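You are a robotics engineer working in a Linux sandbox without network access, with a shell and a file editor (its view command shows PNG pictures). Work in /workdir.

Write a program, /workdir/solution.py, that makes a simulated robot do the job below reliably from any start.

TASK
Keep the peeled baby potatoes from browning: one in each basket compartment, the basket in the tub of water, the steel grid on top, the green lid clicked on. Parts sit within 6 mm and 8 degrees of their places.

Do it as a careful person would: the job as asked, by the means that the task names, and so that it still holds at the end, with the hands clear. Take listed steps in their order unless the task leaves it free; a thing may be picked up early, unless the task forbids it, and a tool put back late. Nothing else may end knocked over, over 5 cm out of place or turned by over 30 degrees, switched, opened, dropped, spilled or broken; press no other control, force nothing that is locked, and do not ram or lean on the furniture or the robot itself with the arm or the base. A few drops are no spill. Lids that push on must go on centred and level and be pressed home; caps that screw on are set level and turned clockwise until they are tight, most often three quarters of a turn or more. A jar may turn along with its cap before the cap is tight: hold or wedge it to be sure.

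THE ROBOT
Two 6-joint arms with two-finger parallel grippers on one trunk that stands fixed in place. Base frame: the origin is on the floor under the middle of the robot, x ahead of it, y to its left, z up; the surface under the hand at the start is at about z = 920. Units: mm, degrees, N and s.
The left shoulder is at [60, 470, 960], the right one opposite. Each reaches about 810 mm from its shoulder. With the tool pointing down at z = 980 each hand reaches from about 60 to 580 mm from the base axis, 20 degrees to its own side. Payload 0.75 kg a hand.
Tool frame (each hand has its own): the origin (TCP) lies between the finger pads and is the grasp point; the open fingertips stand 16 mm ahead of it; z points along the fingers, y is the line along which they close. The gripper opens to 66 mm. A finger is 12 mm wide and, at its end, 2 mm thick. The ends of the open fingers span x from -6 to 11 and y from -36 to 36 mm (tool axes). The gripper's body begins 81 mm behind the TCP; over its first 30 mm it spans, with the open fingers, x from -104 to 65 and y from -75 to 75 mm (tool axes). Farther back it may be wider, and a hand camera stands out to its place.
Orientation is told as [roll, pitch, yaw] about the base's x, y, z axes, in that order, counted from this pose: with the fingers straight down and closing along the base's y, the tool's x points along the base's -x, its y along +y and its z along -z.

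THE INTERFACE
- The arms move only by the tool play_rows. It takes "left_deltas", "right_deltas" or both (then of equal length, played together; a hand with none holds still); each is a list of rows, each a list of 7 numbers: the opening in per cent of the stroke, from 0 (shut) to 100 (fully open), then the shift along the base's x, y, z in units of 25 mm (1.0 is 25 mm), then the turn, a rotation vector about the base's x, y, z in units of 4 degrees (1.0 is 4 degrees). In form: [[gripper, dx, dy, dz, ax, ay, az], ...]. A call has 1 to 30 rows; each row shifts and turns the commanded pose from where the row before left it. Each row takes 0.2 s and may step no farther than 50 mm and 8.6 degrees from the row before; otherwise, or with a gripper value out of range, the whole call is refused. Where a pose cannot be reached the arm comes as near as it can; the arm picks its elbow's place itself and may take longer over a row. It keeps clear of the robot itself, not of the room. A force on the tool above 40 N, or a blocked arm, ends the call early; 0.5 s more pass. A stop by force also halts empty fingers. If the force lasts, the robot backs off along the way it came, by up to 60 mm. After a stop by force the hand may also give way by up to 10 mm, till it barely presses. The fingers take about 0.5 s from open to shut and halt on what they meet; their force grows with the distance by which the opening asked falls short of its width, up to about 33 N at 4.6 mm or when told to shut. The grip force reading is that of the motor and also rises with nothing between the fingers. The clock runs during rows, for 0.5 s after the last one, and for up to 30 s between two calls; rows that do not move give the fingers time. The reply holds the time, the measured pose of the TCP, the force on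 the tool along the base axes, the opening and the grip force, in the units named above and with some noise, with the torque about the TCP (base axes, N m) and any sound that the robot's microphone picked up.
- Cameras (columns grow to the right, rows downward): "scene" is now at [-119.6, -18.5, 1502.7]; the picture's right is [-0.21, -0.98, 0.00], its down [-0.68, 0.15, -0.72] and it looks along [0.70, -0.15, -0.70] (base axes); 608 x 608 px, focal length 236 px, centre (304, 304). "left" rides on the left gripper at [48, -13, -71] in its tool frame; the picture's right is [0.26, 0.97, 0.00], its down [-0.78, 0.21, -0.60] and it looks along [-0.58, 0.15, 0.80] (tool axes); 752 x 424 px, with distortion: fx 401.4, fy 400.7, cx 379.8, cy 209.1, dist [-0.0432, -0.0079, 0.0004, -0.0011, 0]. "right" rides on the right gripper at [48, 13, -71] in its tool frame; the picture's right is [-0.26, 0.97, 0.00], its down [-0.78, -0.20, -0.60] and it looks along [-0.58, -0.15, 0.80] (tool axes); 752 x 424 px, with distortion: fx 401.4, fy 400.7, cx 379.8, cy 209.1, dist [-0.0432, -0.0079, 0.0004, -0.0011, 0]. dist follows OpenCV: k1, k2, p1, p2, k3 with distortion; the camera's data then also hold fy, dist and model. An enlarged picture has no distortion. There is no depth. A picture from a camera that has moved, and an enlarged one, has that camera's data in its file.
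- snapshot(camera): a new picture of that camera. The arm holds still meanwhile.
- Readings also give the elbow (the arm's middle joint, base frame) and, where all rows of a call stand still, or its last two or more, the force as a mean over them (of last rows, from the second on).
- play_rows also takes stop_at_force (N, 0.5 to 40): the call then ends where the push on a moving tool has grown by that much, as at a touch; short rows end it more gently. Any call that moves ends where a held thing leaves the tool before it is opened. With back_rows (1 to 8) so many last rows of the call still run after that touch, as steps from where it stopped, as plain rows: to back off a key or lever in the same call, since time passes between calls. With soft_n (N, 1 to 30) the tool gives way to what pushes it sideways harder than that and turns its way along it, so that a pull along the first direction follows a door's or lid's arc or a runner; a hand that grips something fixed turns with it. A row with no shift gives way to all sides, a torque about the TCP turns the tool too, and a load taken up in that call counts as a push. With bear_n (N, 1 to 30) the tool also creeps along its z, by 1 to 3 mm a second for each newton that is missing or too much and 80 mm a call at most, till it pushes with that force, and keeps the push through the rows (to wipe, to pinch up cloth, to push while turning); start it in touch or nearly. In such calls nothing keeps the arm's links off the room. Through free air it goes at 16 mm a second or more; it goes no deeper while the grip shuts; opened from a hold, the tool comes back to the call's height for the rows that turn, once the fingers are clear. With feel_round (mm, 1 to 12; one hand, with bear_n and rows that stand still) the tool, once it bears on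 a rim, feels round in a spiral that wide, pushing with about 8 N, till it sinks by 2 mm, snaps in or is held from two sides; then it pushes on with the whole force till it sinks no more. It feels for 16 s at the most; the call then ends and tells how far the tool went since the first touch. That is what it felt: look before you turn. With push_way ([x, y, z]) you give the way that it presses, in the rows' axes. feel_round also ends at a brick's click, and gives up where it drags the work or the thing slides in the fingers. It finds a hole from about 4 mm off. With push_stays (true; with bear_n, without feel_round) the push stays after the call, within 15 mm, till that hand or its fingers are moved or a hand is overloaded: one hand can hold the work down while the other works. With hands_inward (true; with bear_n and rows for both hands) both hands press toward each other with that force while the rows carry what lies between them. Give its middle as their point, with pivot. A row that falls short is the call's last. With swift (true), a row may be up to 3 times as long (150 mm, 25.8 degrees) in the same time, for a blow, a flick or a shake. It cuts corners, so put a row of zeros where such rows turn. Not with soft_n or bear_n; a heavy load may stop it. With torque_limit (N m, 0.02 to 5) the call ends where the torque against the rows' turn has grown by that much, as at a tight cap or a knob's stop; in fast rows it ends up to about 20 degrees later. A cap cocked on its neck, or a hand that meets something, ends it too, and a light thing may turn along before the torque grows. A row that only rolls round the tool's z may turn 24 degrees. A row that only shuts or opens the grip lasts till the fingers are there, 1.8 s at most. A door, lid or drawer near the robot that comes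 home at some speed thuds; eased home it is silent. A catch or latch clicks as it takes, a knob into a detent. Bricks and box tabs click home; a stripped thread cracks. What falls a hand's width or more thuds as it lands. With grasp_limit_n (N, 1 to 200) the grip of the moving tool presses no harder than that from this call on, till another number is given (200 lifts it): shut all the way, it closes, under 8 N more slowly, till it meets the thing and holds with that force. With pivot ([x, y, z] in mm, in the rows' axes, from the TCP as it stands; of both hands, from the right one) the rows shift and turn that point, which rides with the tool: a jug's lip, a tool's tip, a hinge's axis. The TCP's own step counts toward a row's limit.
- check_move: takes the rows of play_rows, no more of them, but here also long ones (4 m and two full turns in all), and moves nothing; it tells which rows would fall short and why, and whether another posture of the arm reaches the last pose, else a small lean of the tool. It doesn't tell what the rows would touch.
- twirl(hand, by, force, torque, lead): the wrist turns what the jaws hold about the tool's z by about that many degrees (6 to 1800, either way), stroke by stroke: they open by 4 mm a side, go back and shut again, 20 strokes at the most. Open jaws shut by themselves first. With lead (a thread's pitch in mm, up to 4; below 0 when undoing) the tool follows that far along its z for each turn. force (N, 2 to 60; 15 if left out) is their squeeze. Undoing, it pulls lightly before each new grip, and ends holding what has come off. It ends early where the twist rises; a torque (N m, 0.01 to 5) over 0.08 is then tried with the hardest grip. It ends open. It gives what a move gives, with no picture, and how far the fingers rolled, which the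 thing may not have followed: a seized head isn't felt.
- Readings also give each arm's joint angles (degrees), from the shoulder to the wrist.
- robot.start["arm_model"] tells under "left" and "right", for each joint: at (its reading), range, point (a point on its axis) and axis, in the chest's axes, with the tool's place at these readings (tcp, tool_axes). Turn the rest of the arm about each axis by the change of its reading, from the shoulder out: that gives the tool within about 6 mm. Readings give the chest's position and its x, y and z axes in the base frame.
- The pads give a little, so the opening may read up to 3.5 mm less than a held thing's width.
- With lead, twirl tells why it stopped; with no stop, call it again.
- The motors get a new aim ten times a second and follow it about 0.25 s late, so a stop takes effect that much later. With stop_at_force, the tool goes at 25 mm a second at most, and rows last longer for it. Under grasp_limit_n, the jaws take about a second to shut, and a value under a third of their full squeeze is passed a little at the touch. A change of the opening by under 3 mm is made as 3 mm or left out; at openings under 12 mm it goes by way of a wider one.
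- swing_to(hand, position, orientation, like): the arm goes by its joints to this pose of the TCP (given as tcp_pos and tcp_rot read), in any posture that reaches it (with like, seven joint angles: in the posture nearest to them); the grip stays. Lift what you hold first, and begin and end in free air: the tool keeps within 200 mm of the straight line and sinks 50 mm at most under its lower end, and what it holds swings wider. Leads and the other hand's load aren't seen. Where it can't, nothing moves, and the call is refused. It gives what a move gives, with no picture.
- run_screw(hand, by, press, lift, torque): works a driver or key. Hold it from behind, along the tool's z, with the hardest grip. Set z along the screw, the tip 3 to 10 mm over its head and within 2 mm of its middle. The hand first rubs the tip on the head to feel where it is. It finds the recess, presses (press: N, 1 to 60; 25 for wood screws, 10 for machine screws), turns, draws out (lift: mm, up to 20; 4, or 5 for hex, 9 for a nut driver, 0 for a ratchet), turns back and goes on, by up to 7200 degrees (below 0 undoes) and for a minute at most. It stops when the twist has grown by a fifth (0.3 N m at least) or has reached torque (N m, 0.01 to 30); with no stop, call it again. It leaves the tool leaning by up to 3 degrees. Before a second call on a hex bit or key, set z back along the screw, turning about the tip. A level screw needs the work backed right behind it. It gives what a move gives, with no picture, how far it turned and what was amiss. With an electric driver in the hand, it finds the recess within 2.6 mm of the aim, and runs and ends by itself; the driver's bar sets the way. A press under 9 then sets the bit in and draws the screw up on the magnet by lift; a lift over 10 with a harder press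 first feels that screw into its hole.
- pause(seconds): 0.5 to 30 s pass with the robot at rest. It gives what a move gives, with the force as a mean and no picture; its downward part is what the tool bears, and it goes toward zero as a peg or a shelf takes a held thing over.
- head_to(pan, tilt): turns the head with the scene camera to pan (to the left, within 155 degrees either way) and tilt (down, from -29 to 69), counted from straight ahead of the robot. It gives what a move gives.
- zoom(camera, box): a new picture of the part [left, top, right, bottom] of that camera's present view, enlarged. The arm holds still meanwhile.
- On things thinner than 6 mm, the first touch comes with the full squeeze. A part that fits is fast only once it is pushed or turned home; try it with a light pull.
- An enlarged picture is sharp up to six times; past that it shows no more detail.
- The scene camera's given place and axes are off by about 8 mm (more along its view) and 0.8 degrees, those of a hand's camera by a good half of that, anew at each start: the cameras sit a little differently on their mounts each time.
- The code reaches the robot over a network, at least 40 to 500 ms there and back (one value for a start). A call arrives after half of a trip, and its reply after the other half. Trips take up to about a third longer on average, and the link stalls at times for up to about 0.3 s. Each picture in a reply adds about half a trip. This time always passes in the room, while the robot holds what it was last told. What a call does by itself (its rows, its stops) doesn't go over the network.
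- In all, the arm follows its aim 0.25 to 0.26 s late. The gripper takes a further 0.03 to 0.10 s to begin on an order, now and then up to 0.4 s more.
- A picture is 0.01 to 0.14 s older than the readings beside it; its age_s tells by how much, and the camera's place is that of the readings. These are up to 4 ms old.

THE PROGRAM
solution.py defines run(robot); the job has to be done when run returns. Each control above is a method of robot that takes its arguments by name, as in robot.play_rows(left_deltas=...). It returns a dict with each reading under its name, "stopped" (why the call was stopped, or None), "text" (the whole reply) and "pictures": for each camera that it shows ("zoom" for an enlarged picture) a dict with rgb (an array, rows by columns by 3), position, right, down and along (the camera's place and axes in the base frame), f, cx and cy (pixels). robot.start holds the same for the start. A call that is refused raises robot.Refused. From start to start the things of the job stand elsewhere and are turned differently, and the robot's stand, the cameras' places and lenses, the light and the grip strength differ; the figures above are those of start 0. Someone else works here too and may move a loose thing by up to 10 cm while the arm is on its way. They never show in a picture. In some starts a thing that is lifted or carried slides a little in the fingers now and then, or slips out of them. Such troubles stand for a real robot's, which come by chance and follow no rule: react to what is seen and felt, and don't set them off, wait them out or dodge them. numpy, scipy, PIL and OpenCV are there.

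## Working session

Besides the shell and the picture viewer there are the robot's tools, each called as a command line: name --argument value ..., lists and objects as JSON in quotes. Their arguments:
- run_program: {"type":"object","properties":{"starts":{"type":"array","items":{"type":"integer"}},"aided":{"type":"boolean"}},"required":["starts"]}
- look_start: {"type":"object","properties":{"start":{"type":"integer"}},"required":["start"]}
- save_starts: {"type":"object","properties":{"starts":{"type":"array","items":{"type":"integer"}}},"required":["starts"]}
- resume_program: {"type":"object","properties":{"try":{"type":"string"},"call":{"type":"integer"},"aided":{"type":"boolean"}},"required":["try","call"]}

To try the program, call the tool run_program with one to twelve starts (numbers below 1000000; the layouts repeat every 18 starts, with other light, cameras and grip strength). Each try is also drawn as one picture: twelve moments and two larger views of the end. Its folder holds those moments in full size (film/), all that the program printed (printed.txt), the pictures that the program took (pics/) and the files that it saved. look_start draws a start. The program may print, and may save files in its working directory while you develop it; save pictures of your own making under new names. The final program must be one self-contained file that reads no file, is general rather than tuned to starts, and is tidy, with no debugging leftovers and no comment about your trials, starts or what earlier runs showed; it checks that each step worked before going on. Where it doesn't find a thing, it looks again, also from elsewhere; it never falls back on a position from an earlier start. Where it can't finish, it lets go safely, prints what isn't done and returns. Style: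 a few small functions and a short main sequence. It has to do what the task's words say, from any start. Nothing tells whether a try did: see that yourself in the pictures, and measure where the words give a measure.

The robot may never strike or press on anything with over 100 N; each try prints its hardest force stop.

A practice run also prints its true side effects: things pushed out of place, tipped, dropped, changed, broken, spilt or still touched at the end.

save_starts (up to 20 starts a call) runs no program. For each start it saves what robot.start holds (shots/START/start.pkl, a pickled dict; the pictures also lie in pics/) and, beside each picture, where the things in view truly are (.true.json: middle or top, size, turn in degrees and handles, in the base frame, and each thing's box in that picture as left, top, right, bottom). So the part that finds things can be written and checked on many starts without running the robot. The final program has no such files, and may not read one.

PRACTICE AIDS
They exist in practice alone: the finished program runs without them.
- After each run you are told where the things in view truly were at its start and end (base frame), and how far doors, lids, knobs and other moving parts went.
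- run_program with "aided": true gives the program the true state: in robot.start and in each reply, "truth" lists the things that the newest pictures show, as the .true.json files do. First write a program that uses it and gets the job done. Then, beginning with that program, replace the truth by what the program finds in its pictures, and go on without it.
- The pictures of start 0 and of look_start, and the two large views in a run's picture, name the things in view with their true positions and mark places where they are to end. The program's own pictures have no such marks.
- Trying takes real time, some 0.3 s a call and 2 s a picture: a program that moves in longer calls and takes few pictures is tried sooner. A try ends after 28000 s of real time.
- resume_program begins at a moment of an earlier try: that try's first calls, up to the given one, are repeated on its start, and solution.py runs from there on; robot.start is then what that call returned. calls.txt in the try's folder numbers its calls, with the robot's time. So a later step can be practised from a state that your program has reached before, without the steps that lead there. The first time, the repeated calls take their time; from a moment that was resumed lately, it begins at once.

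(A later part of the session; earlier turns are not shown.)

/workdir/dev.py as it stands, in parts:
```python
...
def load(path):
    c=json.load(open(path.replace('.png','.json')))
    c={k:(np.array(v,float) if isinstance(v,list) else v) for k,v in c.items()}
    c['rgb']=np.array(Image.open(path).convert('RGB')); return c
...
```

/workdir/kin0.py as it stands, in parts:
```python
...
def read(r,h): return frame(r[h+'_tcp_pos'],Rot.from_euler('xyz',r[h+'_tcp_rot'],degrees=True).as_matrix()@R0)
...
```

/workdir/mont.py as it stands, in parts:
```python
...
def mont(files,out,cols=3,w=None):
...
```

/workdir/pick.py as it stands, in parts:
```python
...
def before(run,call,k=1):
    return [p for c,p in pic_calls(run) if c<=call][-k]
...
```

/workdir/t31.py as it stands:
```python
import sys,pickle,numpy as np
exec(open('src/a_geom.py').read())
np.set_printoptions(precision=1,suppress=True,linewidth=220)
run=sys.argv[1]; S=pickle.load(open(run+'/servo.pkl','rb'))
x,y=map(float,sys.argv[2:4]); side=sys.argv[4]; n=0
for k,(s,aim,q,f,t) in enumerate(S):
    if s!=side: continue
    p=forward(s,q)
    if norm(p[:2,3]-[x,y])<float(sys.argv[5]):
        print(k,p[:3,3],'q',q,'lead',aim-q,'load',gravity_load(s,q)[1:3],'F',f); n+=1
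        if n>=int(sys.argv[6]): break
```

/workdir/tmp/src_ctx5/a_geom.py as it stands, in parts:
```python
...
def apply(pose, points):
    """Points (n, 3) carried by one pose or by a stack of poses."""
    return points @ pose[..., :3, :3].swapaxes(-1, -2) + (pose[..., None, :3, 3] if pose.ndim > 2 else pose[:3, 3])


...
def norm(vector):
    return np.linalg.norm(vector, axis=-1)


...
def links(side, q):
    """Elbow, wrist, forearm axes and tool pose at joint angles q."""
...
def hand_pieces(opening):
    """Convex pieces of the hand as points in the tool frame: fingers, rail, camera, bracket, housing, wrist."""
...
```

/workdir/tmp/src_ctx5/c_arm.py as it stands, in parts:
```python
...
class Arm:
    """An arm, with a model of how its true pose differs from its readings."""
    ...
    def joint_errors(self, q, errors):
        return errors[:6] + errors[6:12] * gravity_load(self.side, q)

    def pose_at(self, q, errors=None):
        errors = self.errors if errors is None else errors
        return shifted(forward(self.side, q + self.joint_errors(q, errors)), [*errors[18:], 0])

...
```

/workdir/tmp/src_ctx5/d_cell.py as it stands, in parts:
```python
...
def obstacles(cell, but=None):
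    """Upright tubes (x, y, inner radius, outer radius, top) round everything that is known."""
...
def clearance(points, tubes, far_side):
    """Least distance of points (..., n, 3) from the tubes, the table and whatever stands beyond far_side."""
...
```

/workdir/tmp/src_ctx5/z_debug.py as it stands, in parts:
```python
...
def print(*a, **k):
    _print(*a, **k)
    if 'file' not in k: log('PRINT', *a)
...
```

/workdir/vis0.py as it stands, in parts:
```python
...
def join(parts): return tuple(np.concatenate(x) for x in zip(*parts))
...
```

View /workdir/tmp/m.png

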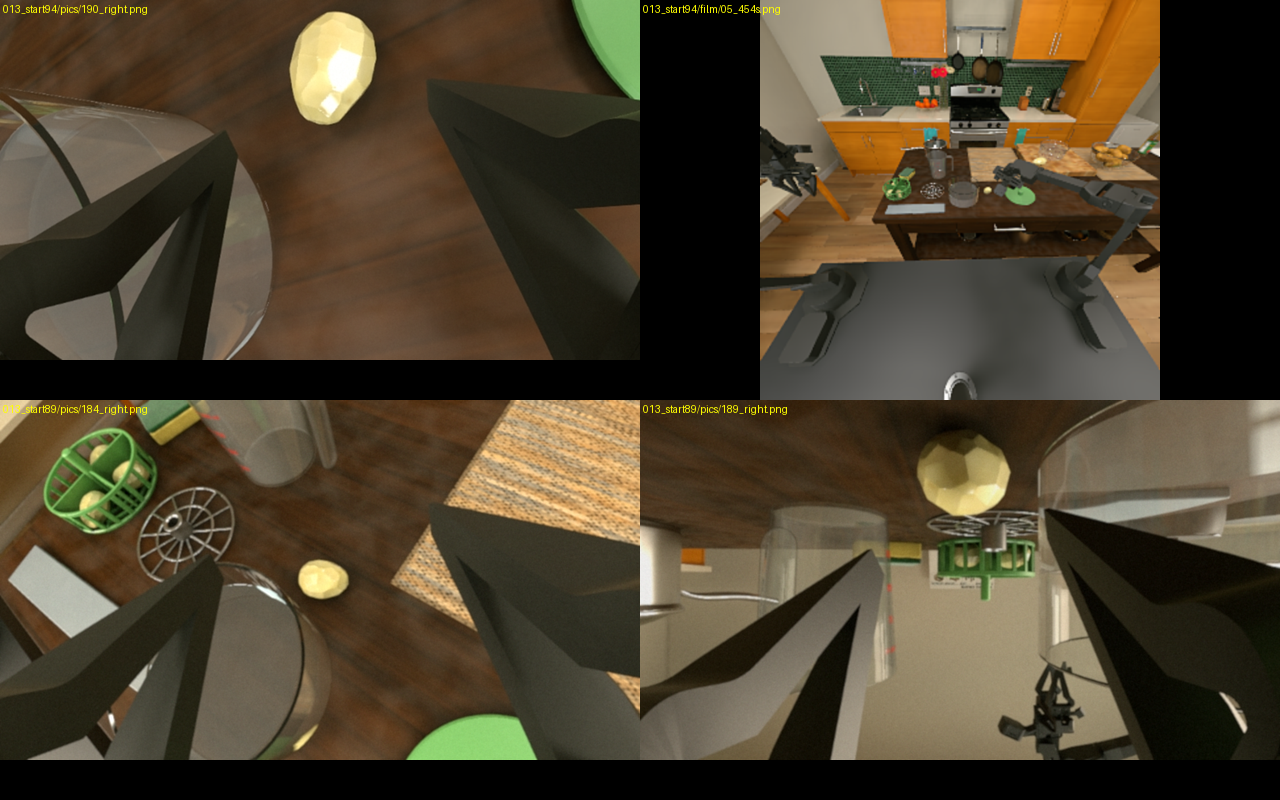

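```bash
cd /workdir && cat > t34.py <<'E'
import sys,pickle,numpy as np
exec(''.join(open('src/'+n+'.py').read() for n in 'a_geom b_vision c_arm d_cell e_plan'.split()))
np.set_printoptions(precision=1,suppress=True,linewidth=220)
run,side,k0,k1,call=sys.argv[1],sys.argv[2],*map(int,sys.argv[3:6])
S=pickle.load(open(run+'/servo.pkl','rb'))
f=open(run+'/states.pkl','rb'); st=None
while True:
    try: c,s=pickle.load(f)
    except EOFError: break
    if c<=call: st=s
arm=Arm.__new__(Arm); arm.side=side; arm.errors=st['arms'][side][0]
print({n:p[:3,3] for n,p in st['parts'].items()})
for k in range(k0,k1+1):
    s,aim,q,F,T=S[k]; P=arm.pose_at(q)
    print(k,P[:3,3],'F',F,'T',T*1000)
dF=S[k1][3]-S[k0][3]; dT=(S[k1][4]-S[k0][4])*1000
r=np.cross(dF,dT)/(dF@dF); R=P[:3,:3]; print('dF',dF,'line in tool', R.T@r, 'dir',R.T@dF/norm(dF)*100)
for t in (0,40,60,80,100,120): print(t, R.T@(r+t*dF/norm(dF)), P[:3,3]+r+t*dF/norm(dF), norm((P[:3,3]+r+t*dF/norm(dF)-st['parts']['tub'][:3,3])[:2]).round())
class C: parts=st['parts']; potatoes=[]
tubes=obstacles(C)
for n,pc in zip('f1 f2 rail cam bracket housing wrist'.split(),hand_pieces(float(sys.argv[6]))):
    pts=apply(P,pc); c=clearance(pts[:,None],tubes,2000); print(n,c.min().round(1),pc[c.argmin()],pts[c.argmin()])
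el,wr,_,_=links(side,q+arm.joint_errors(q,arm.errors)); print('elbow',el,'wrist',wr)
E
python3 t34.py runs/013_start94 right 102 105 160 62
```

```text
{'grid': array([580.8, 129.3, 919.9]), 'basket': array([574.5, 328.3, 920. ]), 'lid': array([ 529.5, -380. ,  919.6]), 'tub': array([512.2, -50.5, 920. ])}
102 [ 551.6 -191.9  959.9] F [-12.1  -8.   12.9] T [1140.  230.  720.]
103 [ 551.7 -191.9  959.5] F [-12.3  -8.2  18.7] T [1620.  270. 1050.]
104 [ 551.8 -191.9  959.4] F [-13.3  -8.7  24.8] T [1780.  510. 1070.]
105 [ 551.7 -191.9  959.1] F [-14.1  -9.4  30.8] T [2250.  760. 1210.]
dF [-2.  -1.4 17.9] line in tool [-39.1 -57.1 -16.2] dir [ 51.3 -10.9 -85.2]
0 [-39.1 -57.1 -16.2] [ 520.6 -128.   960.6] 78.0
40 [-18.6 -61.5 -50.3] [ 516.1 -131.1 1000.2] 81.0
60 [ -8.3 -63.6 -67.3] [ 513.9 -132.7 1020. ] 82.0
80 [  1.9 -65.8 -84.4] [ 511.7 -134.2 1039.8] 84.0
100 [  12.2  -68.  -101.4] [ 509.5 -135.8 1059.7] 85.0
120 [  22.4  -70.2 -118.4] [ 507.3 -137.3 1079.5] 87.0
f1 14.6 [-5.5 33.  16. ] [ 552.1 -221.4  936.6]
f2 4.1 [-14.6 -57.2 -54. ] [ 516.3 -136.5 1004.6]
rail 1.5 [-25.5 -61.4 -81. ] [ 491.9 -131.5 1020.2]
cam 51.3 [ 40. -26. -98.] [ 526.5 -183.1 1064.7]
bracket 48.1 [ -36.  -24. -118.] [ 455.1 -167.4 1035.6]
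housing 38.7 [-114.   24.  -93.] [ 402.7 -192.8  960.7]
wrist 27.8 [ -12.  -42. -111.] [ 480.8 -155.5 1047.8]
elbow [ 189.4 -368.7 1218. ] wrist [ 411.5 -194.7 1116.2]
```

```bash
cd /workdir && grep "grasp\|plan_step" runs/013_start107/log.txt | cut -c1-200; python3 t31.py runs/013_start107 392 -39 left 14 400 | tail -32 | cut -c1-200
```

```text
[51 123s] plan_step cost 1.1 left [0. 0. 8.] lean 0 to 0 x -0 open 62 end None (0 calls 0.3s)
[61 150s] grasp cost 1.1 left [0. 0. 8.] lean 0 to 0 x -0 open 62 end None held [-0.1 -0.1  6.9] (7 calls 11.2s)
[84 184s] plan_step cost 1.1 left [0. 0. 8.] lean 0 to 0 x -0 open 62 end None (0 calls 0.2s)
[94 208s] grasp cost 1.1 left [0. 0. 8.] lean 0 to 0 x -0 open 62 end None held [-0.3  0.9  5.7] (7 calls 11.9s)
[120 254s] plan_step cost 1.4 left [0. 0. 8.] lean 0 to 0 x 180 open 62 end None (0 calls 0.4s)
[130 279s] grasp cost 1.4 left [0. 0. 8.] lean 0 to 0 x 180 open 62 end None held [0.3 0.  7. ] (7 calls 14.9s)
[157 324s] plan_step cost 22.0 right [-8.8  2.8  7.7] lean 50 to -18 x 170 open 52 end [314.7 119.8 945.1] tilt 0.0 yaw 67 (1 calls 4.0s)
[175 359s] grasp cost 22.0 right [-8.8  2.8  7.7] lean 50 to -18 x 170 open 52 end [314.7 119.8 945.1] tilt 0.0 yaw 67 held [ 1.4 -3.2 10.3] (15 calls 22.9s)
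[234 457s] plan_step none (1 calls 3.0s)
[238 473s] plan_step none (1 calls 3.0s)
[242 489s] plan_step cost 28.0 right [-7.9  2.4  8.7] lean 43 to -17 x -170 open 52 end [314.7 119.8 945.1] tilt 0.0 yaw 67 (1 calls 3.3s)
[260 525s] grasp cost 28.0 right [-7.9  2.4  8.7] lean 43 to -17 x -170 open 52 end [314.7 119.8 945.1] tilt 0.0 yaw 67 held [ 3.3 -1.3  8.2] (15 calls 26.8s)
[294 581s] plan_step cost 1.3 left [-0.7  0.   8. ] lean 5 to -0 x -0 open 62 end None (0 calls 0.3s)
[303 602s] grasp cost 1.3 left [-0.7  0.   8. ] lean 5 to -0 x -0 open 62 end None held [0.2 0.1 6.4] (7 calls 11.2s)
[331 645s] plan_step cost 1.8 left [-1.9  3.3 78.6] lean 40 to -60 x 120 open 44 end [381.4 -50.2 926. ] tilt 0.0 yaw -1 (0 calls 0.3s)
[340 666s] grasp cost 1.8 left [-1.9  3.3 78.6] lean 40 to -60 x 120 open 44 end [381.4 -50.2 926. ] tilt 0.0 yaw -1 held [46.9  0.1 62.5] (7 calls 11.0s)
[390 739s] plan_step cost 2.2 left [-1.5  2.6 24.2] lean 30 to -60 x 120 open 56 end [382.2 -48.8 975.6] tilt 0.0 yaw -0 (0 calls 0.2s)
[399 759s] grasp cost 2.2 left [-1.5  2.6 24.2] lean 30 to -60 x 120 open 56 end [382.2 -48.8 975.6] tilt 0.0 yaw -0 held [11.  -0.6 22.2] (7 calls 16.0s)
[458 844s] plan_step cost 0.3 right [-1.  -1.2 30.8] lean 15 to 50 x -130 open 62 end [ 380.9  -49.2 1013. ] tilt 0.0 yaw -0 (0 calls 0.4s)
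[467 862s] grasp cost 0.3 right [-1.  -1.2 30.8] lean 15 to 50 x -130 open 62 end [ 380.9  -49.2 1013. ] tilt 0.0 yaw -0 held [ 7.   0.1 29.9] (7 calls 8.7s)
308 [ 394.   -34.6 1064. ] q [-55.6  32.6  46.4  -2.9  71.4   4.8] lead [-0.1 -0.8 -0.7 -0.1 -0.1 -0.2] load [8.3 3.9] F [-4.2  7.6 -5.5]
309 [ 393.3  -32.8 1060.5] q [-55.6  32.3  47.4  -2.9  71.2   4.7] lead [-0.2 -2.3 -0.7 -0.1  0.  -0.1] load [8.3 4. ] F [ 6.7 -9.5  1.5]
310 [ 392.9  -34.4 1066.4] q [-55.6  32.4  46.3  -3.   71.6   5. ] lead [-0.2 -0.7 -0.8  0.  -0.2 -0.3] load [8.3 3.9] F [-4.7  6.8 -4. ]
311 [ 392.7  -33.8 1064. ] q [-55.7  32.5  46.5  -2.8  71.7   4.9] lead [-0.2 -0.8  0.1 -0.  -0.5 -0.4] load [8.3 3.9] F [0.6 0.  0.8]
312 [ 393.6  -34.9 1062.7] q [-55.7  32.8  46.2  -2.8  71.7   4.9] lead [ 0.  -0.8 -0.9 -0.2 -0.  -0.3] load [8.4 3.9] F [ 1.  -1.6  0.1]
313 [ 394.1  -34.5 1063.6] q [-55.5  32.9  45.9  -3.2  72.    5. ] lead [-0.1 -0.8 -0.7  0.  -0.1 -0.4] load [8.4 3.9] F [-4.5  7.1 -5.1]
314 [ 394.2  -32.8 1063.1] q [-55.4  32.9  45.9  -3.1  72.4   5.1] lead [-0.1 -2.5  0.2  0.  -0.4 -0.5] load [8.3 3.9] F [ 4.8 -7.8 -0.2]
315 [ 394.   -32.9 1060.5] q [-55.4  32.8  46.5  -3.1  71.9   4.6] lead [-0.1 -2.4 -0.3  0.  -0.3 -0. ] load [8.3 3.9] F [ 5.8 -8.   0.2]
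316 [ 394.6  -33.8 1063.1] q [-55.5  32.9  46.   -3.   72.    4.9] lead [-0.1 -0.8 -1.  -0.  -0.2 -0. ] load [8.4 3.9] F [-5.7  7.1 -4.9]
317 [ 394.6  -33.7 1051.8] q [-55.5  32.8  48.   -3.   70.6   4.9] lead [-0.  -2.8  0.2 -0.2 -0.9  0.1] load [8.4 4. ] F [ 6.3 -8.7  1.7]
318 [ 395.4  -34.6 1045. ] q [-55.5  32.4  50.3  -3.   68.3   5. ] lead [ 0.1 -2.9  0.5 -0.6 -1.   0.3] load [8.4 4. ] F [ 6.4 -9.1  0.4]
319 [ 394.6  -35.5 1045.4] q [-55.4  32.2  50.7  -3.7  67.7   5.7] lead [ 0.1 -2.9  0.4 -0.2 -0.6 -0.3] load [8.3 4. ] F [  6.4 -10.    0.8]
320 [ 394.4  -33.9 1045.3] q [-55.3  31.8  51.3  -3.7  67.6   5.5] lead [ 0.  -2.6 -0.2  0.  -0.1 -0.4] load [8.3 4. ] F [ 5.9 -9.3  1.1]
321 [ 394.7  -33.8 1048.3] q [-55.3  31.9  50.7  -3.5  68.    5.1] lead [ 0.  -0.7 -0.8  0.1 -0.2 -0.2] load [8.3 4. ] F [-4.5  6.3 -4.6]
322 [ 395.4  -34.  1046.6] q [-55.3  32.1  50.7  -3.4  68.    5.1] lead [ 0.  -0.7 -0.8  0.  -0.2 -0.1] load [8.3 4. ] F [-2.7  5.2 -2.2]
323 [ 395.5  -34.1 1046.2] q [-55.3  32.1  50.7  -3.3  67.9   5.2] lead [ 0.  -0.7 -0.8 -0.  -0.  -0.1] load [8.3 4. ] F [-0.5  1.6 -2.2]
324 [ 394.5  -33.  1033.6] q [-55.3  31.8  53.3  -3.5  66.1   5.3] lead [ 0.  -2.3 -0.7  0.1 -0.1 -0.2] load [8.3 4. ] F [ 6.5 -9.1  0.6]
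325 [ 395.3  -33.4 1032.5] q [-55.3  31.8  53.6  -3.4  65.6   5.3] lead [ 0.  -2.5  0.4 -0.  -1.1 -0.2] load [8.3 4. ] F [ 5.3 -8.6  0.2]
326 [ 395.5  -33.9 1020.5] q [-55.3  31.7  56.2  -3.4  63.1   5.5] lead [ 0.  -2.6  0.1 -0.1 -0.9 -0.3] load [8.3 4. ] F [ 5.7 -9.5 -0.2]
327 [ 395.7  -33.9 1015.1] q [-55.3  31.6  57.4  -3.4  61.9   5.3] lead [ 0.1 -2.6  0.5 -0.2 -1.2 -0.1] load [8.3 4. ] F [ 6.7 -8.2  0.7]
328 [ 395.8  -33.5 1006.8] q [-55.3  31.5  59.3  -3.4  60.    5.3] lead [ 0.  -2.5  0.4 -0.3 -1.1  0.1] load [8.3 4. ] F [ 4.8 -6.2  0.2]
329 [ 396.8  -34.8 1006.3] q [-55.3  31.   60.6  -3.5  58.    5.6] lead [ 0.  -0.3  0.5 -0.3 -0.5  0.1] load [8.3 4. ] F [-0.9  0.8  8.7]
330 [ 397.   -35.  1006.2] q [-55.3  31.   60.6  -3.5  57.9   5.6] lead [-0.   0.2  0.5 -0.4  0.2  0.1] load [8.3 4. ] F [-0.3  0.6 11.4]
331 [ 396.9  -35.  1006.3] q [-55.3  31.   60.6  -3.6  57.9   5.7] lead [-0.   0.7  0.5 -0.3  0.6  0. ] load [8.3 4. ] F [-0.1  0.6 12.3]
332 [ 396.9  -34.9 1006.3] q [-55.3  30.9  60.7  -3.6  57.9   5.7] lead [-0.1  1.1  0.5 -0.3  1.2 -0. ] load [8.3 4. ] F [ 1.9 -2.5 16.9]
333 [ 396.7  -34.6 1006.2] q [-55.3  31.1  60.4  -3.6  58.3   5.7] lead [-0.1  1.5  0.8 -0.4  1.2 -0.1] load [8.3 4. ] F [-0.1 -0.5 15.8]
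334 [ 396.7  -34.6 1006.2] q [-55.3  31.1  60.4  -3.6  58.3   5.7] lead [-0.1  1.9  1.  -0.4  1.4 -0.1] load [8.3 4. ] F [ 0.3  0.  18.6]
335 [ 396.7  -34.6 1006.2] q [-55.3  31.1  60.2  -3.5  58.5   5.7] lead [-0.2  2.2  1.4 -0.4  1.4 -0.1] load [8.3 4. ] F [ 0.7  0.2 22. ]
336 [ 396.7  -34.6 1006.2] q [-55.3  31.1  60.2  -3.5  58.5   5.7] lead [-0.2  2.5  1.7 -0.5  1.4 -0.1] load [8.3 4. ] F [ 1.1  0.  24.9]
337 [ 396.7  -34.6 1006.1] q [-55.3  31.1  60.2  -3.6  58.5   5.6] lead [-0.2  2.8  2.  -0.4  1.5 -0.1] load [8.3 4. ] F [ 2.3 -1.6 28.5]
338 [396.8 -31.7 996.8] q [-54.9  31.7  60.7  -4.4  59.    4.6] lead [-0.6  2.3  1.6  0.3  1.1  1. ] load [8.3 4. ] F [-1.3  3.5 23.8]
339 [391.1 -25.2 995.7] q [-54.9  30.9  61.7  -4.4  60.5   5.6] lead [-0.4 -0.2  0.9  0.1  1.  -0.4] load [8.2 4. ] F [ 6.5 -6.9 11.8]
```

```bash
cd /workdir && python3 t34.py runs/013_start107 left 330 337 430 25; sed -n '/^\[388/,/^\[399/p' runs/013_start107/log.txt | cut -c1-200;  sed -n '/^\[444/,/^\[458/p' runs/013_start107/log.txt | cut -c1-220
```

```text
{'grid': array([469.7, 143.2, 919.9]), 'basket': array([382.2, -48.8, 926. ]), 'lid': array([ 408.8, -294.6,  919.8]), 'tub': array([381.5, -50.3, 920. ])}
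330 [ 385.1  -48.4 1007. ] F [-0.3  0.6 11.4] T [  20. -100.   30.]
331 [ 385.   -48.4 1007.1] F [-0.1  0.6 12.3] T [-110. -160.   80.]
332 [ 385.   -48.3 1007.1] F [ 1.9 -2.5 16.9] T [-20. -20. -40.]
333 [ 384.8  -48.  1007. ] F [-0.1 -0.5 15.8] T [-170. -360.   40.]
334 [ 384.8  -48.  1007. ] F [ 0.3  0.  18.6] T [-190. -140.    0.]
335 [ 384.8  -48.  1007. ] F [ 0.7  0.2 22. ] T [-240. -280.    0.]
336 [ 384.8  -48.  1007. ] F [ 1.1  0.  24.9] T [-170. -240.   10.]
337 [ 384.8  -48.  1006.9] F [ 2.3 -1.6 28.5] T [  30. -200.  -20.]
dF [ 2.6 -2.2 17.1] line in tool [-1.5  5.7  1.8] dir [-66.3   6.2 -74.6]
0 [-1.5  5.7  1.8] [ 390.8  -47.  1006.1] 10.0
40 [-28.    8.1 -28.1] [ 396.8  -52.1 1045.3] 15.0
60 [-41.2   9.4 -43. ] [ 399.8  -54.6 1064.9] 19.0
80 [-54.5  10.6 -58. ] [ 402.7  -57.1 1084.5] 22.0
100 [-67.7  11.8 -72.9] [ 405.7  -59.7 1104.1] 26.0
120 [-81.   13.1 -87.8] [ 408.7  -62.2 1123.8] 30.0
f1 8.7 [ 5.5 12.5 16. ] [397.3 -44.8 990.3]
f2 3.5 [  6.8 -13.1  10. ] [373.1 -54.  994.8]
rail 37.7 [ 36.   20.5 -81. ] [ 366.1   25.  1057.7]
cam 10.0 [ 65.  13. -66.] [ 351.    36.1 1030. ]
bracket 106.5 [ -36.   24. -118.] [ 390.9   -9.9 1126.5]
housing 103.6 [-72.  24. -93.] [ 412.9  -47.7 1123.6]
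wrist 63.4 [  36.   42. -111.] [ 377.1   49.3 1083.4]
elbow [ 174.7  298.2 1185.6] wrist [ 341.2   48.8 1178.4]
[388 739s] sight rim match 0.54 [381.7 -50.2 919.9] tilt 0.1 yaw 0 off [ 0.1  0.1 -0.1 -0.  -0.   0. ] sd [2.6 0.6 2.1 0.3 0.4] truth [] (0 calls 0.0s)
[388 739s] look_again tub moved 0.0 [381.6 -50.2 919.9] tilt 0.1 yaw 0 (1 calls 2.3s)
[389 739s] find_post 0.6093220485488023 [382.2 -48.8 926. ] tilt 0.0 yaw -6 tub [381.6 -50.2 919.9] truth [(392, -39, 969, 0)] [] (2 calls 4.3s)
[389 739s] hub_is_on False (0 calls 0.0s)
[390 739s] sight grid match 0.89 [469.4 143.1 920.1] tilt 0.1 yaw -0 off [-0.2 -0.   0.2 -0.   0.   0. ] sd [1.2 0.5 1.2 0.3 0.3] truth [(477, 154, 934, 0)] (0 calls 0.1s)
[390 739s] look_again grid moved 0.1 [469.6 143.2 920. ] tilt 0.1 yaw -0 (1 calls 1.8s)
[390 739s] plan_step cost 2.2 left [-1.5  2.6 24.2] lean 30 to -60 x 120 open 56 end [382.2 -48.8 975.6] tilt 0.0 yaw -0 (0 calls 0.2s)
[391 749s] swing left [ 451.9  173.9 1000.5] lean 30 to -60 x 120 q [-29.  10.  93. -19.  52.  40.] miss [-1.6 -1.8  1.7 -0.6 -0.  -0.3] (1 calls 6.8s)
[391 749s] settle left miss [-1.6 -1.8  1.7 -0.6 -0.  -0.3] trim [0. 0. 0. 0. 0. 0.] (0 calls 0.0s)
[392 749s] sight grid match 0.86 [469.7 142.7 919.7] tilt 0.2 yaw -0 off [ 0.2 -0.5 -0.4 -0.1  0.1  0. ] sd [0.5 0.5 0.5 0.3 0.3] truth [(477, 154, 934, 0)] (0 calls 0.1s)
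[398 757s] glide left [468.3 145.3 943.9] lean 30 to -60 x 120 miss [-0.3 -0.8  0.3 -0.2 -0.   0.2] w 56.0 (6 calls 12.5s)
[398 757s] settle left miss [-0.3 -0.8  0.3 -0.2 -0.   0.2] trim [-0.2 -0.1  0.3 -0.3 -0.2  0.1] (0 calls 0.0s)
[399 759s] grip left width 25.0 (1 calls 3.5s)
[444 822s] grip left width 38.3 (1 calls 5.6s)
[446 825s] glide TROUBLE the left hand met something
[446 825s] PRINT Starting the step anew: the left hand met something.
[447 828s] grip left width 52.4 (1 calls 8.9s)
[452 836s] glide left [ 362.9   -8.8 1063.1] lean 27 to -61 x 122 miss [ 0.8  1.1  0.6  0.  -0.   0. ] w 52.4 (5 calls 15.1s)
[452 836s] let_go left (6 calls 24.0s)
[452 836s] let_go right (0 calls 0.0s)
[454 844s] swing left [ 300.  517. 1160.] lean 0 to 0 x 180 q [ 13. -17.  88.  -1. 109.  14.] miss [-2.7  0.4  0.6 -0.1  0.   0.2] (2 calls 7.2s)
[455 844s] sight rim match 0.55 [380.8 -49.2 920.1] tilt 0.1 yaw 0 off [-0.2  0.8  0.   0.  -0.1  0. ] sd [2.7 0.6 2.2 0.3 0.4] truth [] (0 calls 0.1s)
[455 844s] look_again tub moved 0.9 [381.  -49.1 920. ] tilt 0.1 yaw 0 (1 calls 1.6s)
[456 844s] find_post 0.554382167985941 [378.  -45.8 926. ] tilt 0.0 yaw -6 tub [381.  -49.1 920. ] truth [(388, -36, 969, 0)] [] (2 calls 3.4s)
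[456 844s] hub_is_on True (0 calls 0.0s)
[457 844s] sight lid match 0.88 [ 409.  -294.7  919.6] tilt 0.0 yaw -0 off [ 0.2 -0.1 -0.2 -0.  -0.   0. ] sd [1.  0.7 1.1 0.2 0.2] truth [(421, -284, 938, 0)] (0 calls 0.1s)
[457 844s] look_again lid moved 0.0 [ 408.8 -294.6  919.8] tilt 0.1 yaw -0 (1 calls 1.7s)
[458 844s] sight rim match 0.56 [381.  -49.2 920. ] tilt 0.1 yaw 0 off [ 0.  -0.1 -0.   0.  -0.   0. ] sd [2.7 0.6 2.1 0.3 0.4] truth [] (0 calls 0.1s)
```

```bash
cd /workdir && cat pick.py; grep -n "zoom" runs/013_start107/calls.txt | awk -F: '{print $2}' | awk '{print NR": "$1}' | sed -n '/: 32[0-9]$/,$p' | head -30 | tr '\n' ' '
```

```text
import sys,re,glob,os
# pick.py run pattern  -> last picture before each log line that matches
def pics(run):
    return sorted(glob.glob(f'runs/{run}/pics/*.png'), key=lambda p:int(os.path.basename(p).split('_')[0]))
def pic_calls(run):
    calls=[l.split() for l in open(f'runs/{run}/calls.txt') if l.split() and l.split()[0].isdigit()]
    shots=[int(c[0]) for c in calls if c[3] in ('zoom','snapshot')]
    P=[p for p in pics(run) if not os.path.basename(p).startswith('000')]
    return list(zip(shots,P))
def before(run,call,k=1):
    return [p for c,p in pic_calls(run) if c<=call][-k]
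if __name__=='__main__':
    run=sys.argv[1]
    for l in open(f'runs/{run}/log.txt'):
        if re.search(sys.argv[2],l): print(before(run,int(l[1:].split()[0]),int(sys.argv[3]) if len(sys.argv)>3 else 1))
47: 325 48: 326 49: 327 50: 328 51: 329 52: 330 53: 331 54: 360 55: 362 56: 386 57: 387 58: 388 59: 389 60: 390 61: 412 62: 416 63: 422 64: 455 65: 456 66: 457 67: 458 68: 481 69: 482 70: 505 71: 524 
```

```bash
cd /workdir && python3 - <<'E'
from pick import *; from mont import mont
r='013_start107'
mont([before(r,c) for c in (326,389,422,456)],'tmp/m.png',2,560)
E
```

```text
(no output)
```

View /workdir/tmp/m.png

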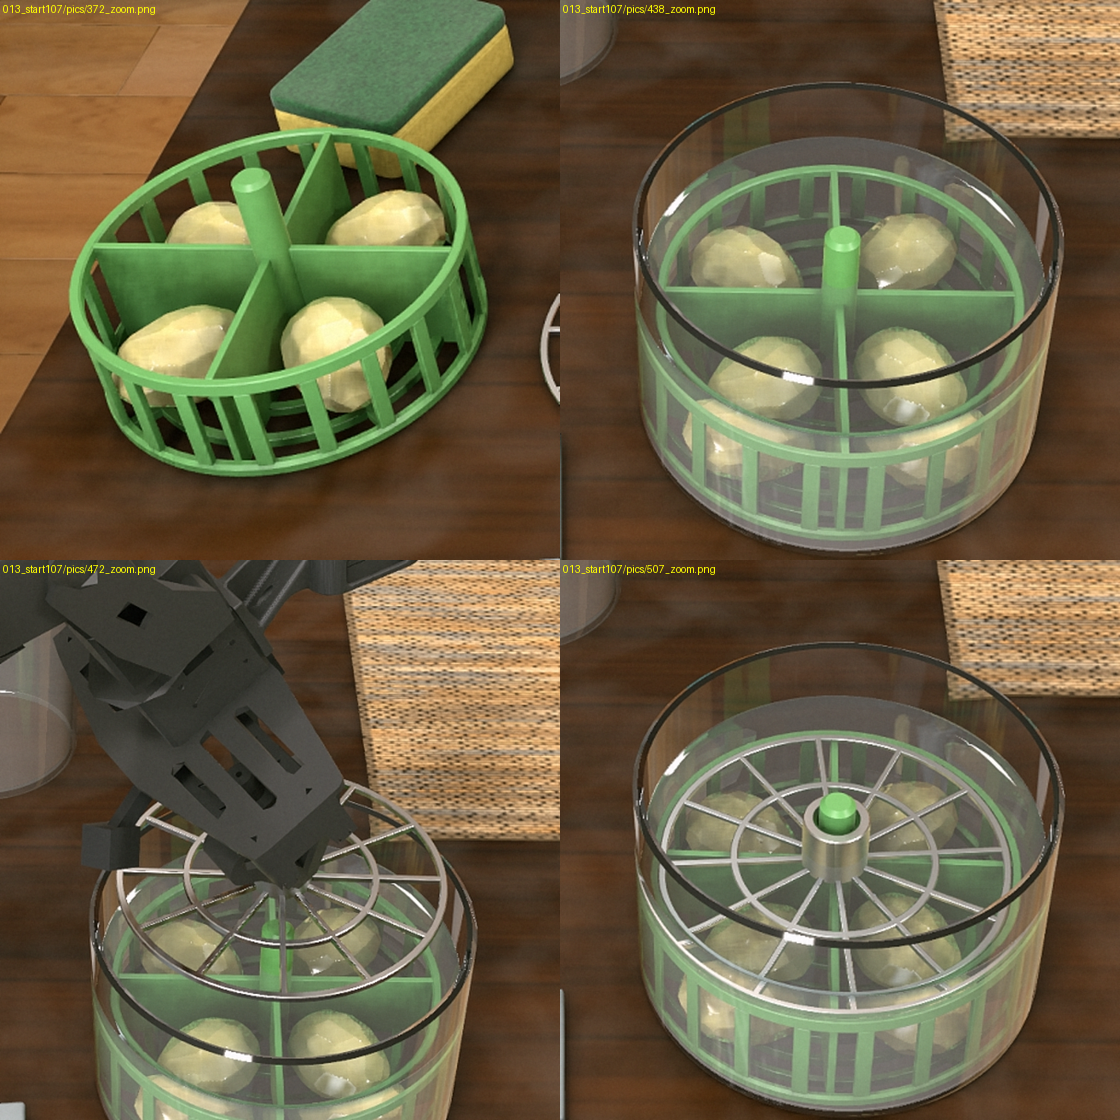

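```bash
cd /workdir && python3 t31.py runs/013_start107 350 100 right 30 8 | cut -c1-200; grep "look_again tub\|grasp\|line_up" runs/013_start118/log.txt | tail -16 | cut -c1-170
```

```text
123 [ 368.1   77.1 1075.2] q [59.9 22.4 71.   4.1 34.  -7.3] lead [-0.1 -0.3 -1.4  0.1  0.1  0.3] load [7.7 4.2] F [-2.2 -4.5 -0.7]
124 [ 361.    84.4 1049.7] q [61.7 23.8 73.5 -1.2 30.7 -0.2] lead [ 0.2 -0.5 -0.2 -0.3 -0.4  0.6] load [7.8 4.1] F [1.1 0.1 1.9]
125 [ 350.2   92.9 1025.6] q [63.9 25.2 75.7 -8.2 27.6  8.8] lead [-0.  -0.3 -0.2  0.1 -0.5  0. ] load [7.9 4.1] F [-0.1  1.   1.1]
126 [ 348.1   98.  1013.4] q [ 65.2  26.4  76.6 -15.9  25.4  16.4] lead [ 0.7  0.5  0.2 -0.1 -0.6  2.3] load [7.9 4.1] F [-2.3 -6.5 10.3]
127 [336.3 107.9 986.7] q [ 67.3  28.9  77.4 -23.3  24.   26.3] lead [-0.   0.   0.   0.1 -0.1 -0.2] load [8.1 4. ] F [0.4 2.3 0.6]
128 [ 335.6  111.3 1027.4] q [ 67.   27.1  73.  -16.6  28.2  20.9] lead [-0.  -1.4 -0.2 -0.8  0.2 -0.2] load [8.  4.1] F [ 1.5  2.  -3.6]
129 [ 356.    90.5 1027. ] q [62.9 25.3 75.2 -5.3 27.9  5.7] lead [ 0.1 -1.4  0.7 -0.7 -0.6 -0.8] load [7.9 4.1] F [4.5 6.8 1. ]
130 [ 364.7   84.9 1051. ] q [61.  24.1 72.8  1.6 30.8 -3.2] lead [ 0.1 -1.7  0.3 -1.1 -0.2 -0.2] load [7.8 4.2] F [ 0.7  1.1 -4.4]
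[160 300s] grasp cost 2.3 left [0.  0.8 8. ] lean 6 to -90 x -0 open 62 end None held [-1.4 -0.1  6.4] (7 calls 9.7s)
[184 339s] look_again tub moved 0.2 [450.1 -97.5 920. ] tilt 0.2 yaw 0 (1 calls 1.7s)
[188 339s] look_again tub moved 0.1 [450.1 -97.6 920. ] tilt 0.2 yaw 0 (1 calls 1.2s)
[197 358s] grasp cost 3.9 left [-1.7  4.6 77.4] lean 55 to -70 x -70 open 44 end [450.1 -97.6 926. ] tilt 0.0 yaw -0 held [-60.    0.6  48.3] (7 calls 9.5s)
[217 388s] look_again tub moved 0.5 [449.6 -97.4 920. ] tilt 0.1 yaw 0 (1 calls 1.7s)
[219 389s] line_up miss [ 1.3  0.2  1.9 -0.2  0.6  0.1] (2 calls 3.5s)
[250 432s] look_again tub moved 3.6 [448.  -94.2 920. ] tilt 0.1 yaw 0 (1 calls 2.8s)
[252 432s] look_again tub moved 0.1 [447.9 -94.2 920. ] tilt 0.1 yaw 0 (1 calls 2.8s)
[263 449s] grasp cost 3.5 left [-1.5  4.  23.2] lean 45 to -70 x -70 open 56 end [448.5 -92.1 975.6] tilt 0.0 yaw 0 held [-14.1   0.4  19.3] (7 calls 9.8s)
[276 468s] look_again tub moved 0.7 [447.2 -94.1 919.9] tilt 0.1 yaw 0 (1 calls 1.5s)
[287 479s] line_up miss [-1.5  0.2  1.5 -0.   0.  -0.1] (11 calls 21.9s)
[317 520s] look_again tub moved 11.2 [442.3 -84.1 920. ] tilt 0.1 yaw 0 (1 calls 3.2s)
[320 520s] look_again tub moved 0.2 [442.4 -84.2 919.9] tilt 0.1 yaw 0 (1 calls 3.6s)
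[329 535s] grasp cost 0.3 right [-1.  -1.2 30.8] lean 15 to 50 x -130 open 62 end [ 442.4  -84.2 1013. ] tilt 0.0 yaw -0 held [ 6.3 -0.2 30.5] (7 calls 14.4s)
[345 558s] look_again tub moved 0.8 [441.7 -84.5 920. ] tilt 0.1 yaw 0 (1 calls 3.6s)
[346 558s] line_up miss [-0.8  0.8  1.3  0.1 -0.1 -0.1] (1 calls 3.9s)
```

```bash
cd /workdir && python3 t34.py runs/013_start107 right 125 126 180 39 | tail -9;  python3 t34.py runs/013_start107 right 125 127 180 39 | tail -8; sed -n '/^\[287/,/^\[317/p' runs/013_start118/log.txt | cut -c1-200; python3 t31.py runs/013_start118 440 -80 left 70 400 | tail -26 | cut -c1-200
```

```text
120 [  25.1  -58.4 -116.4] [ 331.5  -29.9 1067.2] 57.0
f1 60.2 [ 23.8  27.8 -67. ] [ 280.2   46.3 1029.3]
f2 4.9 [ 18.3 -45.7 -42. ] [ 355.8   28.1 1025. ]
rail 13.0 [ 36.  -20.5 -81. ] [ 312.1    5.8 1033.1]
cam 0.5 [ 65. -26. -66.] [ 316.2   -4.2 1001.7]
bracket 87.7 [ -36.   24. -118.] [ 275.8   46.1 1107.8]
housing 100.1 [-72.  24. -93.] [ 296.2   82.9 1120.2]
wrist 30.3 [  36.   -6. -111.] [ 286.3   -6.1 1050.4]
elbow [ 138.2 -299.7 1201.8] wrist [ 260.   -34.2 1133.2]
f1 44.4 [ 5.5 21.5 16. ] [316.6 117.  966.4]
f2 6.3 [ 23.8 -45.7 -67. ] [ 329.7   18.9 1010.4]
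rail 1.1 [ 29.5 -47.7 -81. ] [ 323.4    5.8 1014.9]
cam 18.2 [ 65. -26. -66.] [302.1   6.5 976.1]
bracket 64.5 [ -36.    0. -118.] [ 284.4   45.3 1084.6]
housing 76.6 [-72.   0. -93.] [ 306.    81.5 1096.7]
wrist 8.1 [  36.  -42. -111.] [ 302.9  -13.7 1028.2]
elbow [ 135.8 -287.2 1193.2] wrist [ 246.1  -21.4 1108.3]
[287 479s] sight grid match 0.55 [ 450.   -92.3 1038.6] tilt 0.0 yaw 0 off [ 1.4 -0.1  0.3 -0.  -0.2 -0. ] sd [2.8 0.8 2.4 0.5 0.3] truth [(446, -85, 1052, 0)] (0 calls 0.1s)
[287 479s] line_up miss [-1.5  0.2  1.5 -0.   0.  -0.1] (11 calls 21.9s)
[289 482s] glide left [ 450.3  -88.7 1047.8] lean 45 to -71 x -69 miss [-1.2  0.  -1.8  0.3  0.1 -0.2] w 25.2 (2 calls 5.1s)
[293 486s] settle left miss [-0.3 -0.4 -0.4 -0.1  0.1 -0.2] trim [-0.2 -0.2  0.1 -0.2 -0.5  0.1] (4 calls 10.2s)
[299 493s] glide left [ 450.3  -88.7 1000.3] lean 45 to -71 x -69 miss [ 0.9  0.9 -3.   0.3  0.1 -0.1] w 25.2 (6 calls 17.3s)
[307 502s] settle left miss [ 0.5  0.4 -2.8  0.   0.   0.2] trim [0.4 0.7 0.9 0.2 0.1 0.6] (8 calls 54.1s)
[308 504s] grip left width 38.4 (1 calls 9.3s)
[314 512s] glide left [ 433.6  -46.1 1061.7] lean 45 to -71 x -70 miss [ 2.3  0.8  3.3 -0.6 -0.1  0.3] w 39.3 (6 calls 35.8s)
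[316 520s] swing left [ 300.  517. 1160.] lean 0 to 0 x 180 q [ 15. -18.  89.  -3. 111.  11.] miss [-1.2 -0.7 -1.8  0.2  0.3  0.2] (2 calls 9.9s)
[317 520s] sight rim match 0.56 [442.5 -84.2 919.9] tilt 0.1 yaw 0 off [-4.8 10.   0.   0.  -0.2  0. ] sd [3.1 0.6 2.3 0.3 0.4] truth [] (0 calls 0.0s)
210 [ 447.9  -73.6 1050.7] q [ -49.4   40.1   42.   -20.5   57.1 -159.3] lead [-0.  -2.5  0.  -0.2 -0.5  0.1] load [8.8 3.9] F [  8.4 -10.6   1.2]
211 [ 447.9  -73.3 1050.4] q [ -49.4   40.1   42.2  -20.6   57.1 -159.1] lead [-0.1 -2.5  0.1 -0.  -0.5 -0. ] load [8.8 3.9] F [ 5.1 -6.2 -0.9]
212 [ 447.5  -72.6 1047.3] q [ -49.4   40.    42.7  -20.5   57.  -159.2] lead [-0.2 -2.4 -0.4 -0.1 -0.2  0. ] load [8.8 3.9] F [  9.8 -10.    1.1]
213 [ 447.6  -72.4 1048.8] q [ -49.4   40.1   42.2  -20.2   57.5 -159.3] lead [-0.2 -0.7 -0.9 -0.3 -0.6  0.2] load [8.8 3.9] F [-6.6  7.8 -3.1]
214 [ 447.   -73.2 1049.2] q [ -49.5   40.    42.4  -20.2   57.1 -159.4] lead [-0.2 -2.4 -0.2 -0.5 -0.5  0.4] load [8.8 3.9] F [ 6.7 -8.7  0.1]
215 [ 447.4  -73.6 1040.1] q [ -49.6   40.    44.1  -20.4   55.7 -159. ] lead [-0.2 -2.6  0.1 -0.6 -0.8  0.5] load [8.8 3.9] F [  8.3 -10.8   0.5]
216 [ 446.3  -73.4 1034. ] q [ -49.6   39.5   46.2  -21.1   54.1 -158.1] lead [-0.1 -2.5  0.2 -0.5 -1.   0.5] load [8.8 3.9] F [ 8.3 -9.   1.2]
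217 [ 447.3  -74.2 1025.5] q [ -49.6   39.5   47.9  -21.4   52.3 -157.2] lead [-0.1 -2.7  0.4 -0.6 -0.9  0.4] load [8.8 3.9] F [  9.2 -10.7   0.6]
218 [ 446.6  -74.2 1017.7] q [ -49.6   39.3   49.9  -22.1   50.7 -156.3] lead [-0.  -2.6  0.1 -0.4 -0.8  0.1] load [8.8 3.9] F [ 9.5 -9.9  0.8]
219 [ 446.7  -73.9 1011. ] q [ -49.6   39.2   51.2  -22.5   49.5 -156.1] lead [ 0.  -0.7  0.2 -0.5 -0.9  0.3] load [8.8 3.9] F [ 2.1 -1.6  1.1]
220 [ 446.9  -74.5 1004.6] q [ -49.6   39.3   52.4  -22.9   48.1 -155.5] lead [ 0.1 -0.6  0.3 -0.6 -0.9  0.6] load [8.8 3.9] F [ 0.3 -1.5  1.9]
221 [ 447.9  -75.  1004.7] q [ -49.6   39.3   52.6  -23.3   47.6 -155.2] lead [ 0.1 -0.5  0.3 -0.2 -0.4  0.4] load [8.8 3.9] F [ 2.3 -3.3  6.3]
222 [ 447.9  -75.  1004.7] q [ -49.6   39.2   52.8  -23.3   47.4 -155.2] lead [ 0.2 -0.3  0.1  0.   0.2  0.4] load [8.8 3.9] F [ 3.9 -5.5  8.7]
223 [ 447.4  -74.4 1004.7] q [ -49.6   39.3   52.5  -23.    48.  -155.4] lead [ 0.2 -0.2 -0.5 -0.   0.1  0.6] load [8.8 3.9] F [-4.1  3.8 -0.6]
224 [ 447.5  -74.5 1004.5] q [ -49.6   39.2   52.6  -23.1   47.8 -155.3] lead [ 0.3 -0.1  0.3  0.1  0.3  0.6] load [8.8 3.9] F [ 3.7 -4.9 10.1]
225 [ 447.5  -74.4 1004.6] q [ -49.6   39.2   52.6  -23.1   47.8 -155.3] lead [0.3 0.1 0.2 0.2 0.5 0.6] load [8.8 3.9] F [ 0.7 -1.4  8.5]
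226 [ 447.4  -74.4 1004.6] q [ -49.6   39.2   52.7  -22.9   47.7 -155.4] lead [0.4 0.3 0.1 0.1 0.7 0.7] load [8.8 3.9] F [ 3.4 -5.2  9.2]
227 [ 447.   -73.9 1004.7] q [ -49.5   39.5   51.9  -23.    48.8 -155.2] lead [ 0.4  0.2  0.1  0.2 -0.2  0.6] load [8.8 3.9] F [ 0.2 -1.9  6.7]
228 [ 447.2  -74.1 1004.5] q [ -49.5   39.5   52.   -23.    48.6 -155.2] lead [ 0.4  0.2  1.2  0.2 -0.6  0.6] load [8.8 3.9] F [ 2.5 -2.8 12.9]
229 [445.7 -74.2 998. ] q [ -49.7   39.6   52.8  -23.    48.1 -154.7] lead [ 0.5  0.1  0.4  0.2 -0.1  0.1] load [8.8 3.9] F [ 5.  -8.6  8.3]
230 [442.5 -68.  997.6] q [ -49.6   38.3   54.7  -22.6   48.5 -154.9] lead [ 0.7 -2.5  0.3 -0.3  0.2  0.6] load [8.7 3.9] F [ 10.8 -15.   -1.1]
231 [ 444.5  -53.7 1018.5] q [ -48.4   35.2   56.4  -23.1   49.7 -154. ] lead [-0.1 -1.9 -0.1 -0.2 -0.3  0.1] load [8.5 3.9] F [ 7.9 -7.7  0. ]
232 [ 441.6  -50.2 1029.7] q [ -48.4   33.7   57.1  -23.    50.1 -154.3] lead [-0.2 -2.   0.1 -0.4 -0.3  0.2] load [8.4 3.9] F [ 7.9 -7.4  1.2]
233 [ 435.8  -45.5 1040.6] q [ -48.4   31.7   58.4  -23.4   50.7 -154.2] lead [-0.2 -2.  -0.1 -0.2 -0.1  0.1] load [8.2 3.9] F [ 6.3 -7.   1.5]
234 [ 430.2  -40.  1051.9] q [ -48.4   29.7   59.8  -23.4   51.2 -154.2] lead [ 0.1 -1.6 -0.6 -0.1  0.4 -0. ] load [8.  3.9] F [ 6.5 -7.2  1.3]
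235 [ 427.5  -32.5 1059.5] q [ -48.1   28.4   60.   -22.9   53.  -154.3] lead [ 0.3 -1.8 -0.5 -0.5 -0.   0.1] load [7.9 3.9] F [ 3.1 -4.5  0.2]
```

```bash
cd /workdir && cat t22.py; cat lib1.py | head -60
```

```text
# offline planner test on all layouts
exec(''.join(open(f'src/{n}.py').read() for n in ('a_geom','b_vision','c_arm','d_cell','e_plan','f_job')))
import pickle,time,json,sys
np.set_printoptions(precision=0,suppress=True,linewidth=200)
class R: start=pickle.load(open('shots/0/start.pkl','rb'))
def layout(k):
    T={}
    for cam in ('scene','left','right'):
        for t in json.load(open(f'shots/{k}/pics/000_{cam}.true.json'))['things']:
            if 'size' in t and t['centre'][0]<650: T[(t['name'].split()[-1],tuple(t['centre']))]=t['yaw']
    if k==1: T[('potato',(529,-241,936))]=115; T[('board',(322,30,924))]=-90
    if k==17: T[('potato',(515,-47,936))]=float(sys.argv[2]) if len(sys.argv)>2 else 115
    return T
def make(T):
    cell=Cell(R)
    cell.parts={n:frame([c[0],c[1],920],about(2,(y+45)%90-45)) for (n,c),y in T.items() if n in SHAPES}
    cell.potatoes=[Potato(frame([c[0],c[1],941 if c[0]<500 else 937],about(2,y)),None,1) for (n,c),y in T.items() if n=='potato']
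    (c,y),=[(c,y) for (n,c),y in T.items() if n=='board']
    pic=dict(rgb=np.full((900,900,3),40,np.uint8),position=[400,0,1920],right=[0,-1,0],down=[-1,0,0],along=[0,0,-1],f=1000,cx=450,cy=450)
    v=View(pic,picture_pose(pic))
    cv2.fillConvexPoly(pic['rgb'],v.project(apply(frame([c[0],c[1],928],about(2,y)),np.array([[150,31,0],[150,-31,0],[-150,-31,0],[-150,31,0.]]))).round().astype(np.int32),(180,180,180))
    v=View(pic,picture_pose(pic)); cell.zoom=lambda *a:v
    return cell
def lean(T): return np.degrees(np.arccos(-T[2,2]))
def sim(T,parts=True):
    cell=make(T); free=[0,1,2,3]; out=[]
    for _ in range(9):
        if not free: break
        best=(NO_PLAN,None)
        for p in sorted(cell.potatoes,key=lambda p:norm(p.pose[:3,3]-cell.place_of('basket'))):
            best=min(best,(plan_fetch(cell,p,free),p),key=lambda x:x[0].cost)
            if best[0].cost<5: break
        plan,p=best
        if p is None: out.append(f'FAIL {[q.pose[:2,3] for q in cell.potatoes]} free {free}'); break
        cell.potatoes=[q for q in cell.potatoes if q is not p]
        if plan.end is None:
            d=plan_drop(cell,plan.arm,inverse(plan.grip),free); at=(d.grip@inverse(plan.grip))[:3,3]
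            free.remove(int(heading(at)%360//90)); out.append(f'{plan.arm.side[0]}{plan.cost:.0f}')
        else:
            cell.potatoes.append(Potato(plan.end,None,1)); out.append(f'{plan.arm.side[0]}{plan.cost:.0f}>{plan.end[:3,3]}')
    cell.potatoes=[]
    for name in ('basket','grid','lid') if parts else ():
        seat=cell.place_of('tub')+SEATS[name]*UP; out.append('|')
        for _ in range(3):
            plan=plan_step(cell,name,cell.parts[name],lambda arm,start:plan_move(cell,arm,name,start,[seat])[0])
            if plan.cost==np.inf: out.append('FAIL '+name); cell.parts[name]=frame(seat); break
            cell.parts[name]=plan.end; done=norm(plan.end[:3,3]-seat)<1
            out.append(f'{plan.arm.side[0]}{plan.cost:.0f}/L{lean(plan.grip):.0f}{"u" if plan.grip[2,0]<-0.01 else "t"}'+('' if done else f'>{plan.end[:3,3]}'))
            if done: break
    if parts:
        plan=cheapest(plan_press(cell,a) for a in cell.arms.values()); out.append(f'| press {plan.arm.side[0]} L{lean(plan.grip):.0f}')
    return out
if __name__=='__main__':
  for k in eval(sys.argv[1]):
    t=time.time(); print(k,*sim(layout(k)),f'{time.time()-t:.0f}s',flush=True)
import numpy as np, pickle, os
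from scipy.spatial.transform import Rotation as Rot
np.set_printoptions(precision=1,suppress=True,linewidth=170)
R0=np.diag([-1.,1,-1])
def rot_of(rpy): return Rot.from_euler('xyz',rpy,degrees=True).as_matrix()@R0
def rpy_of(R): return Rot.from_matrix(R@R0).as_euler('xyz',degrees=True)
def tool(az,lean,roll=0):
    return Rot.from_euler('ZYZ',[az,-lean,roll],degrees=True).as_matrix()@R0
SH={'left':np.array([60,470,960.]),'right':np.array([60,-470,960.])}
def azim(h,p): d=np.array(p)-SH[h]; return np.degrees(np.arctan2(d[1],d[0]))
class Bot:
    def __init__(s,robot):
        s.r=robot; s.last=robot.start; s.grip={'left':100,'right':100}; s.log=[]
        s.cmd={h:s.pose(h) for h in s.grip}; s.note(robot.start,'start')
    def pose(s,h): return np.array(s.last[h+'_tcp_pos'],float),rot_of(s.last[h+'_tcp_rot'])
    def note(s,r,tag=''):
        s.last={**s.last,**r}; s.log.append((tag,r)); return r
    def go(s,h,p,R=None,grip=None,step=30,still=0,**k):
        p0,Ra=s.cmd[h]; p=np.array(p,float)
        if R is None:R=Ra
        if grip is not None: s.grip[h]=grip
        d=p-p0; w=Rot.from_matrix(R@Ra.T).as_rotvec(degrees=True)
        n=int(max(1,np.ceil(np.linalg.norm(d)/step),np.ceil(np.linalg.norm(w)/7)))
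        rows=[[s.grip[h],*(d/25/n),*(w/4/n)]]*n+[[s.grip[h],0,0,0,0,0,0]]*still
        while rows:
            r=s.note(s.r.play_rows(**{h+'_deltas':[list(map(float,x)) for x in rows[:30]]},**k),'go'); rows=rows[30:]
        p1,R1=s.pose(h); s.cmd[h]=(p,R)
        print('go',h[0],p,'err',p1-p,Rot.from_matrix(R1@R.T).as_rotvec(degrees=True),'F',r[h+'_wrist_force'],'w',r[h+'_width'],r['stopped'],r[h+'_joint angles'],r['clock'])
        extra=[l for l in r['text'].split('\n') if l.split(':')[0] not in r and 'allow a turn' not in l]
        if extra: print('   ',extra)
        return r
    def zoom(s,c,box,tag='zoom'): return s.note(s.r.zoom(camera=c,box=[float(b) for b in box]),tag)
    def snap(s,c,tag='snap'): return s.note(s.r.snapshot(camera=c),tag)
    def zoom_at(s,cam,p,half,tag='zoom'):
        d=np.array(p)-cam['position']; z=d@cam['along']
        u=cam['cx']+cam['f']*(d@cam['right'])/z; v=cam['cy']+cam['f']*(d@cam['down'])/z; h=half*cam['f']/z
        return s.zoom('scene',[u-h,v-h,u+h,v+h],tag)
    def save(s): pickle.dump(s.log,open('log.pkl','wb'))
def truth(r):
    t=r['truth']; t=t['things'] if isinstance(t,dict) else t
    return {x['name']:x for x in t}
```

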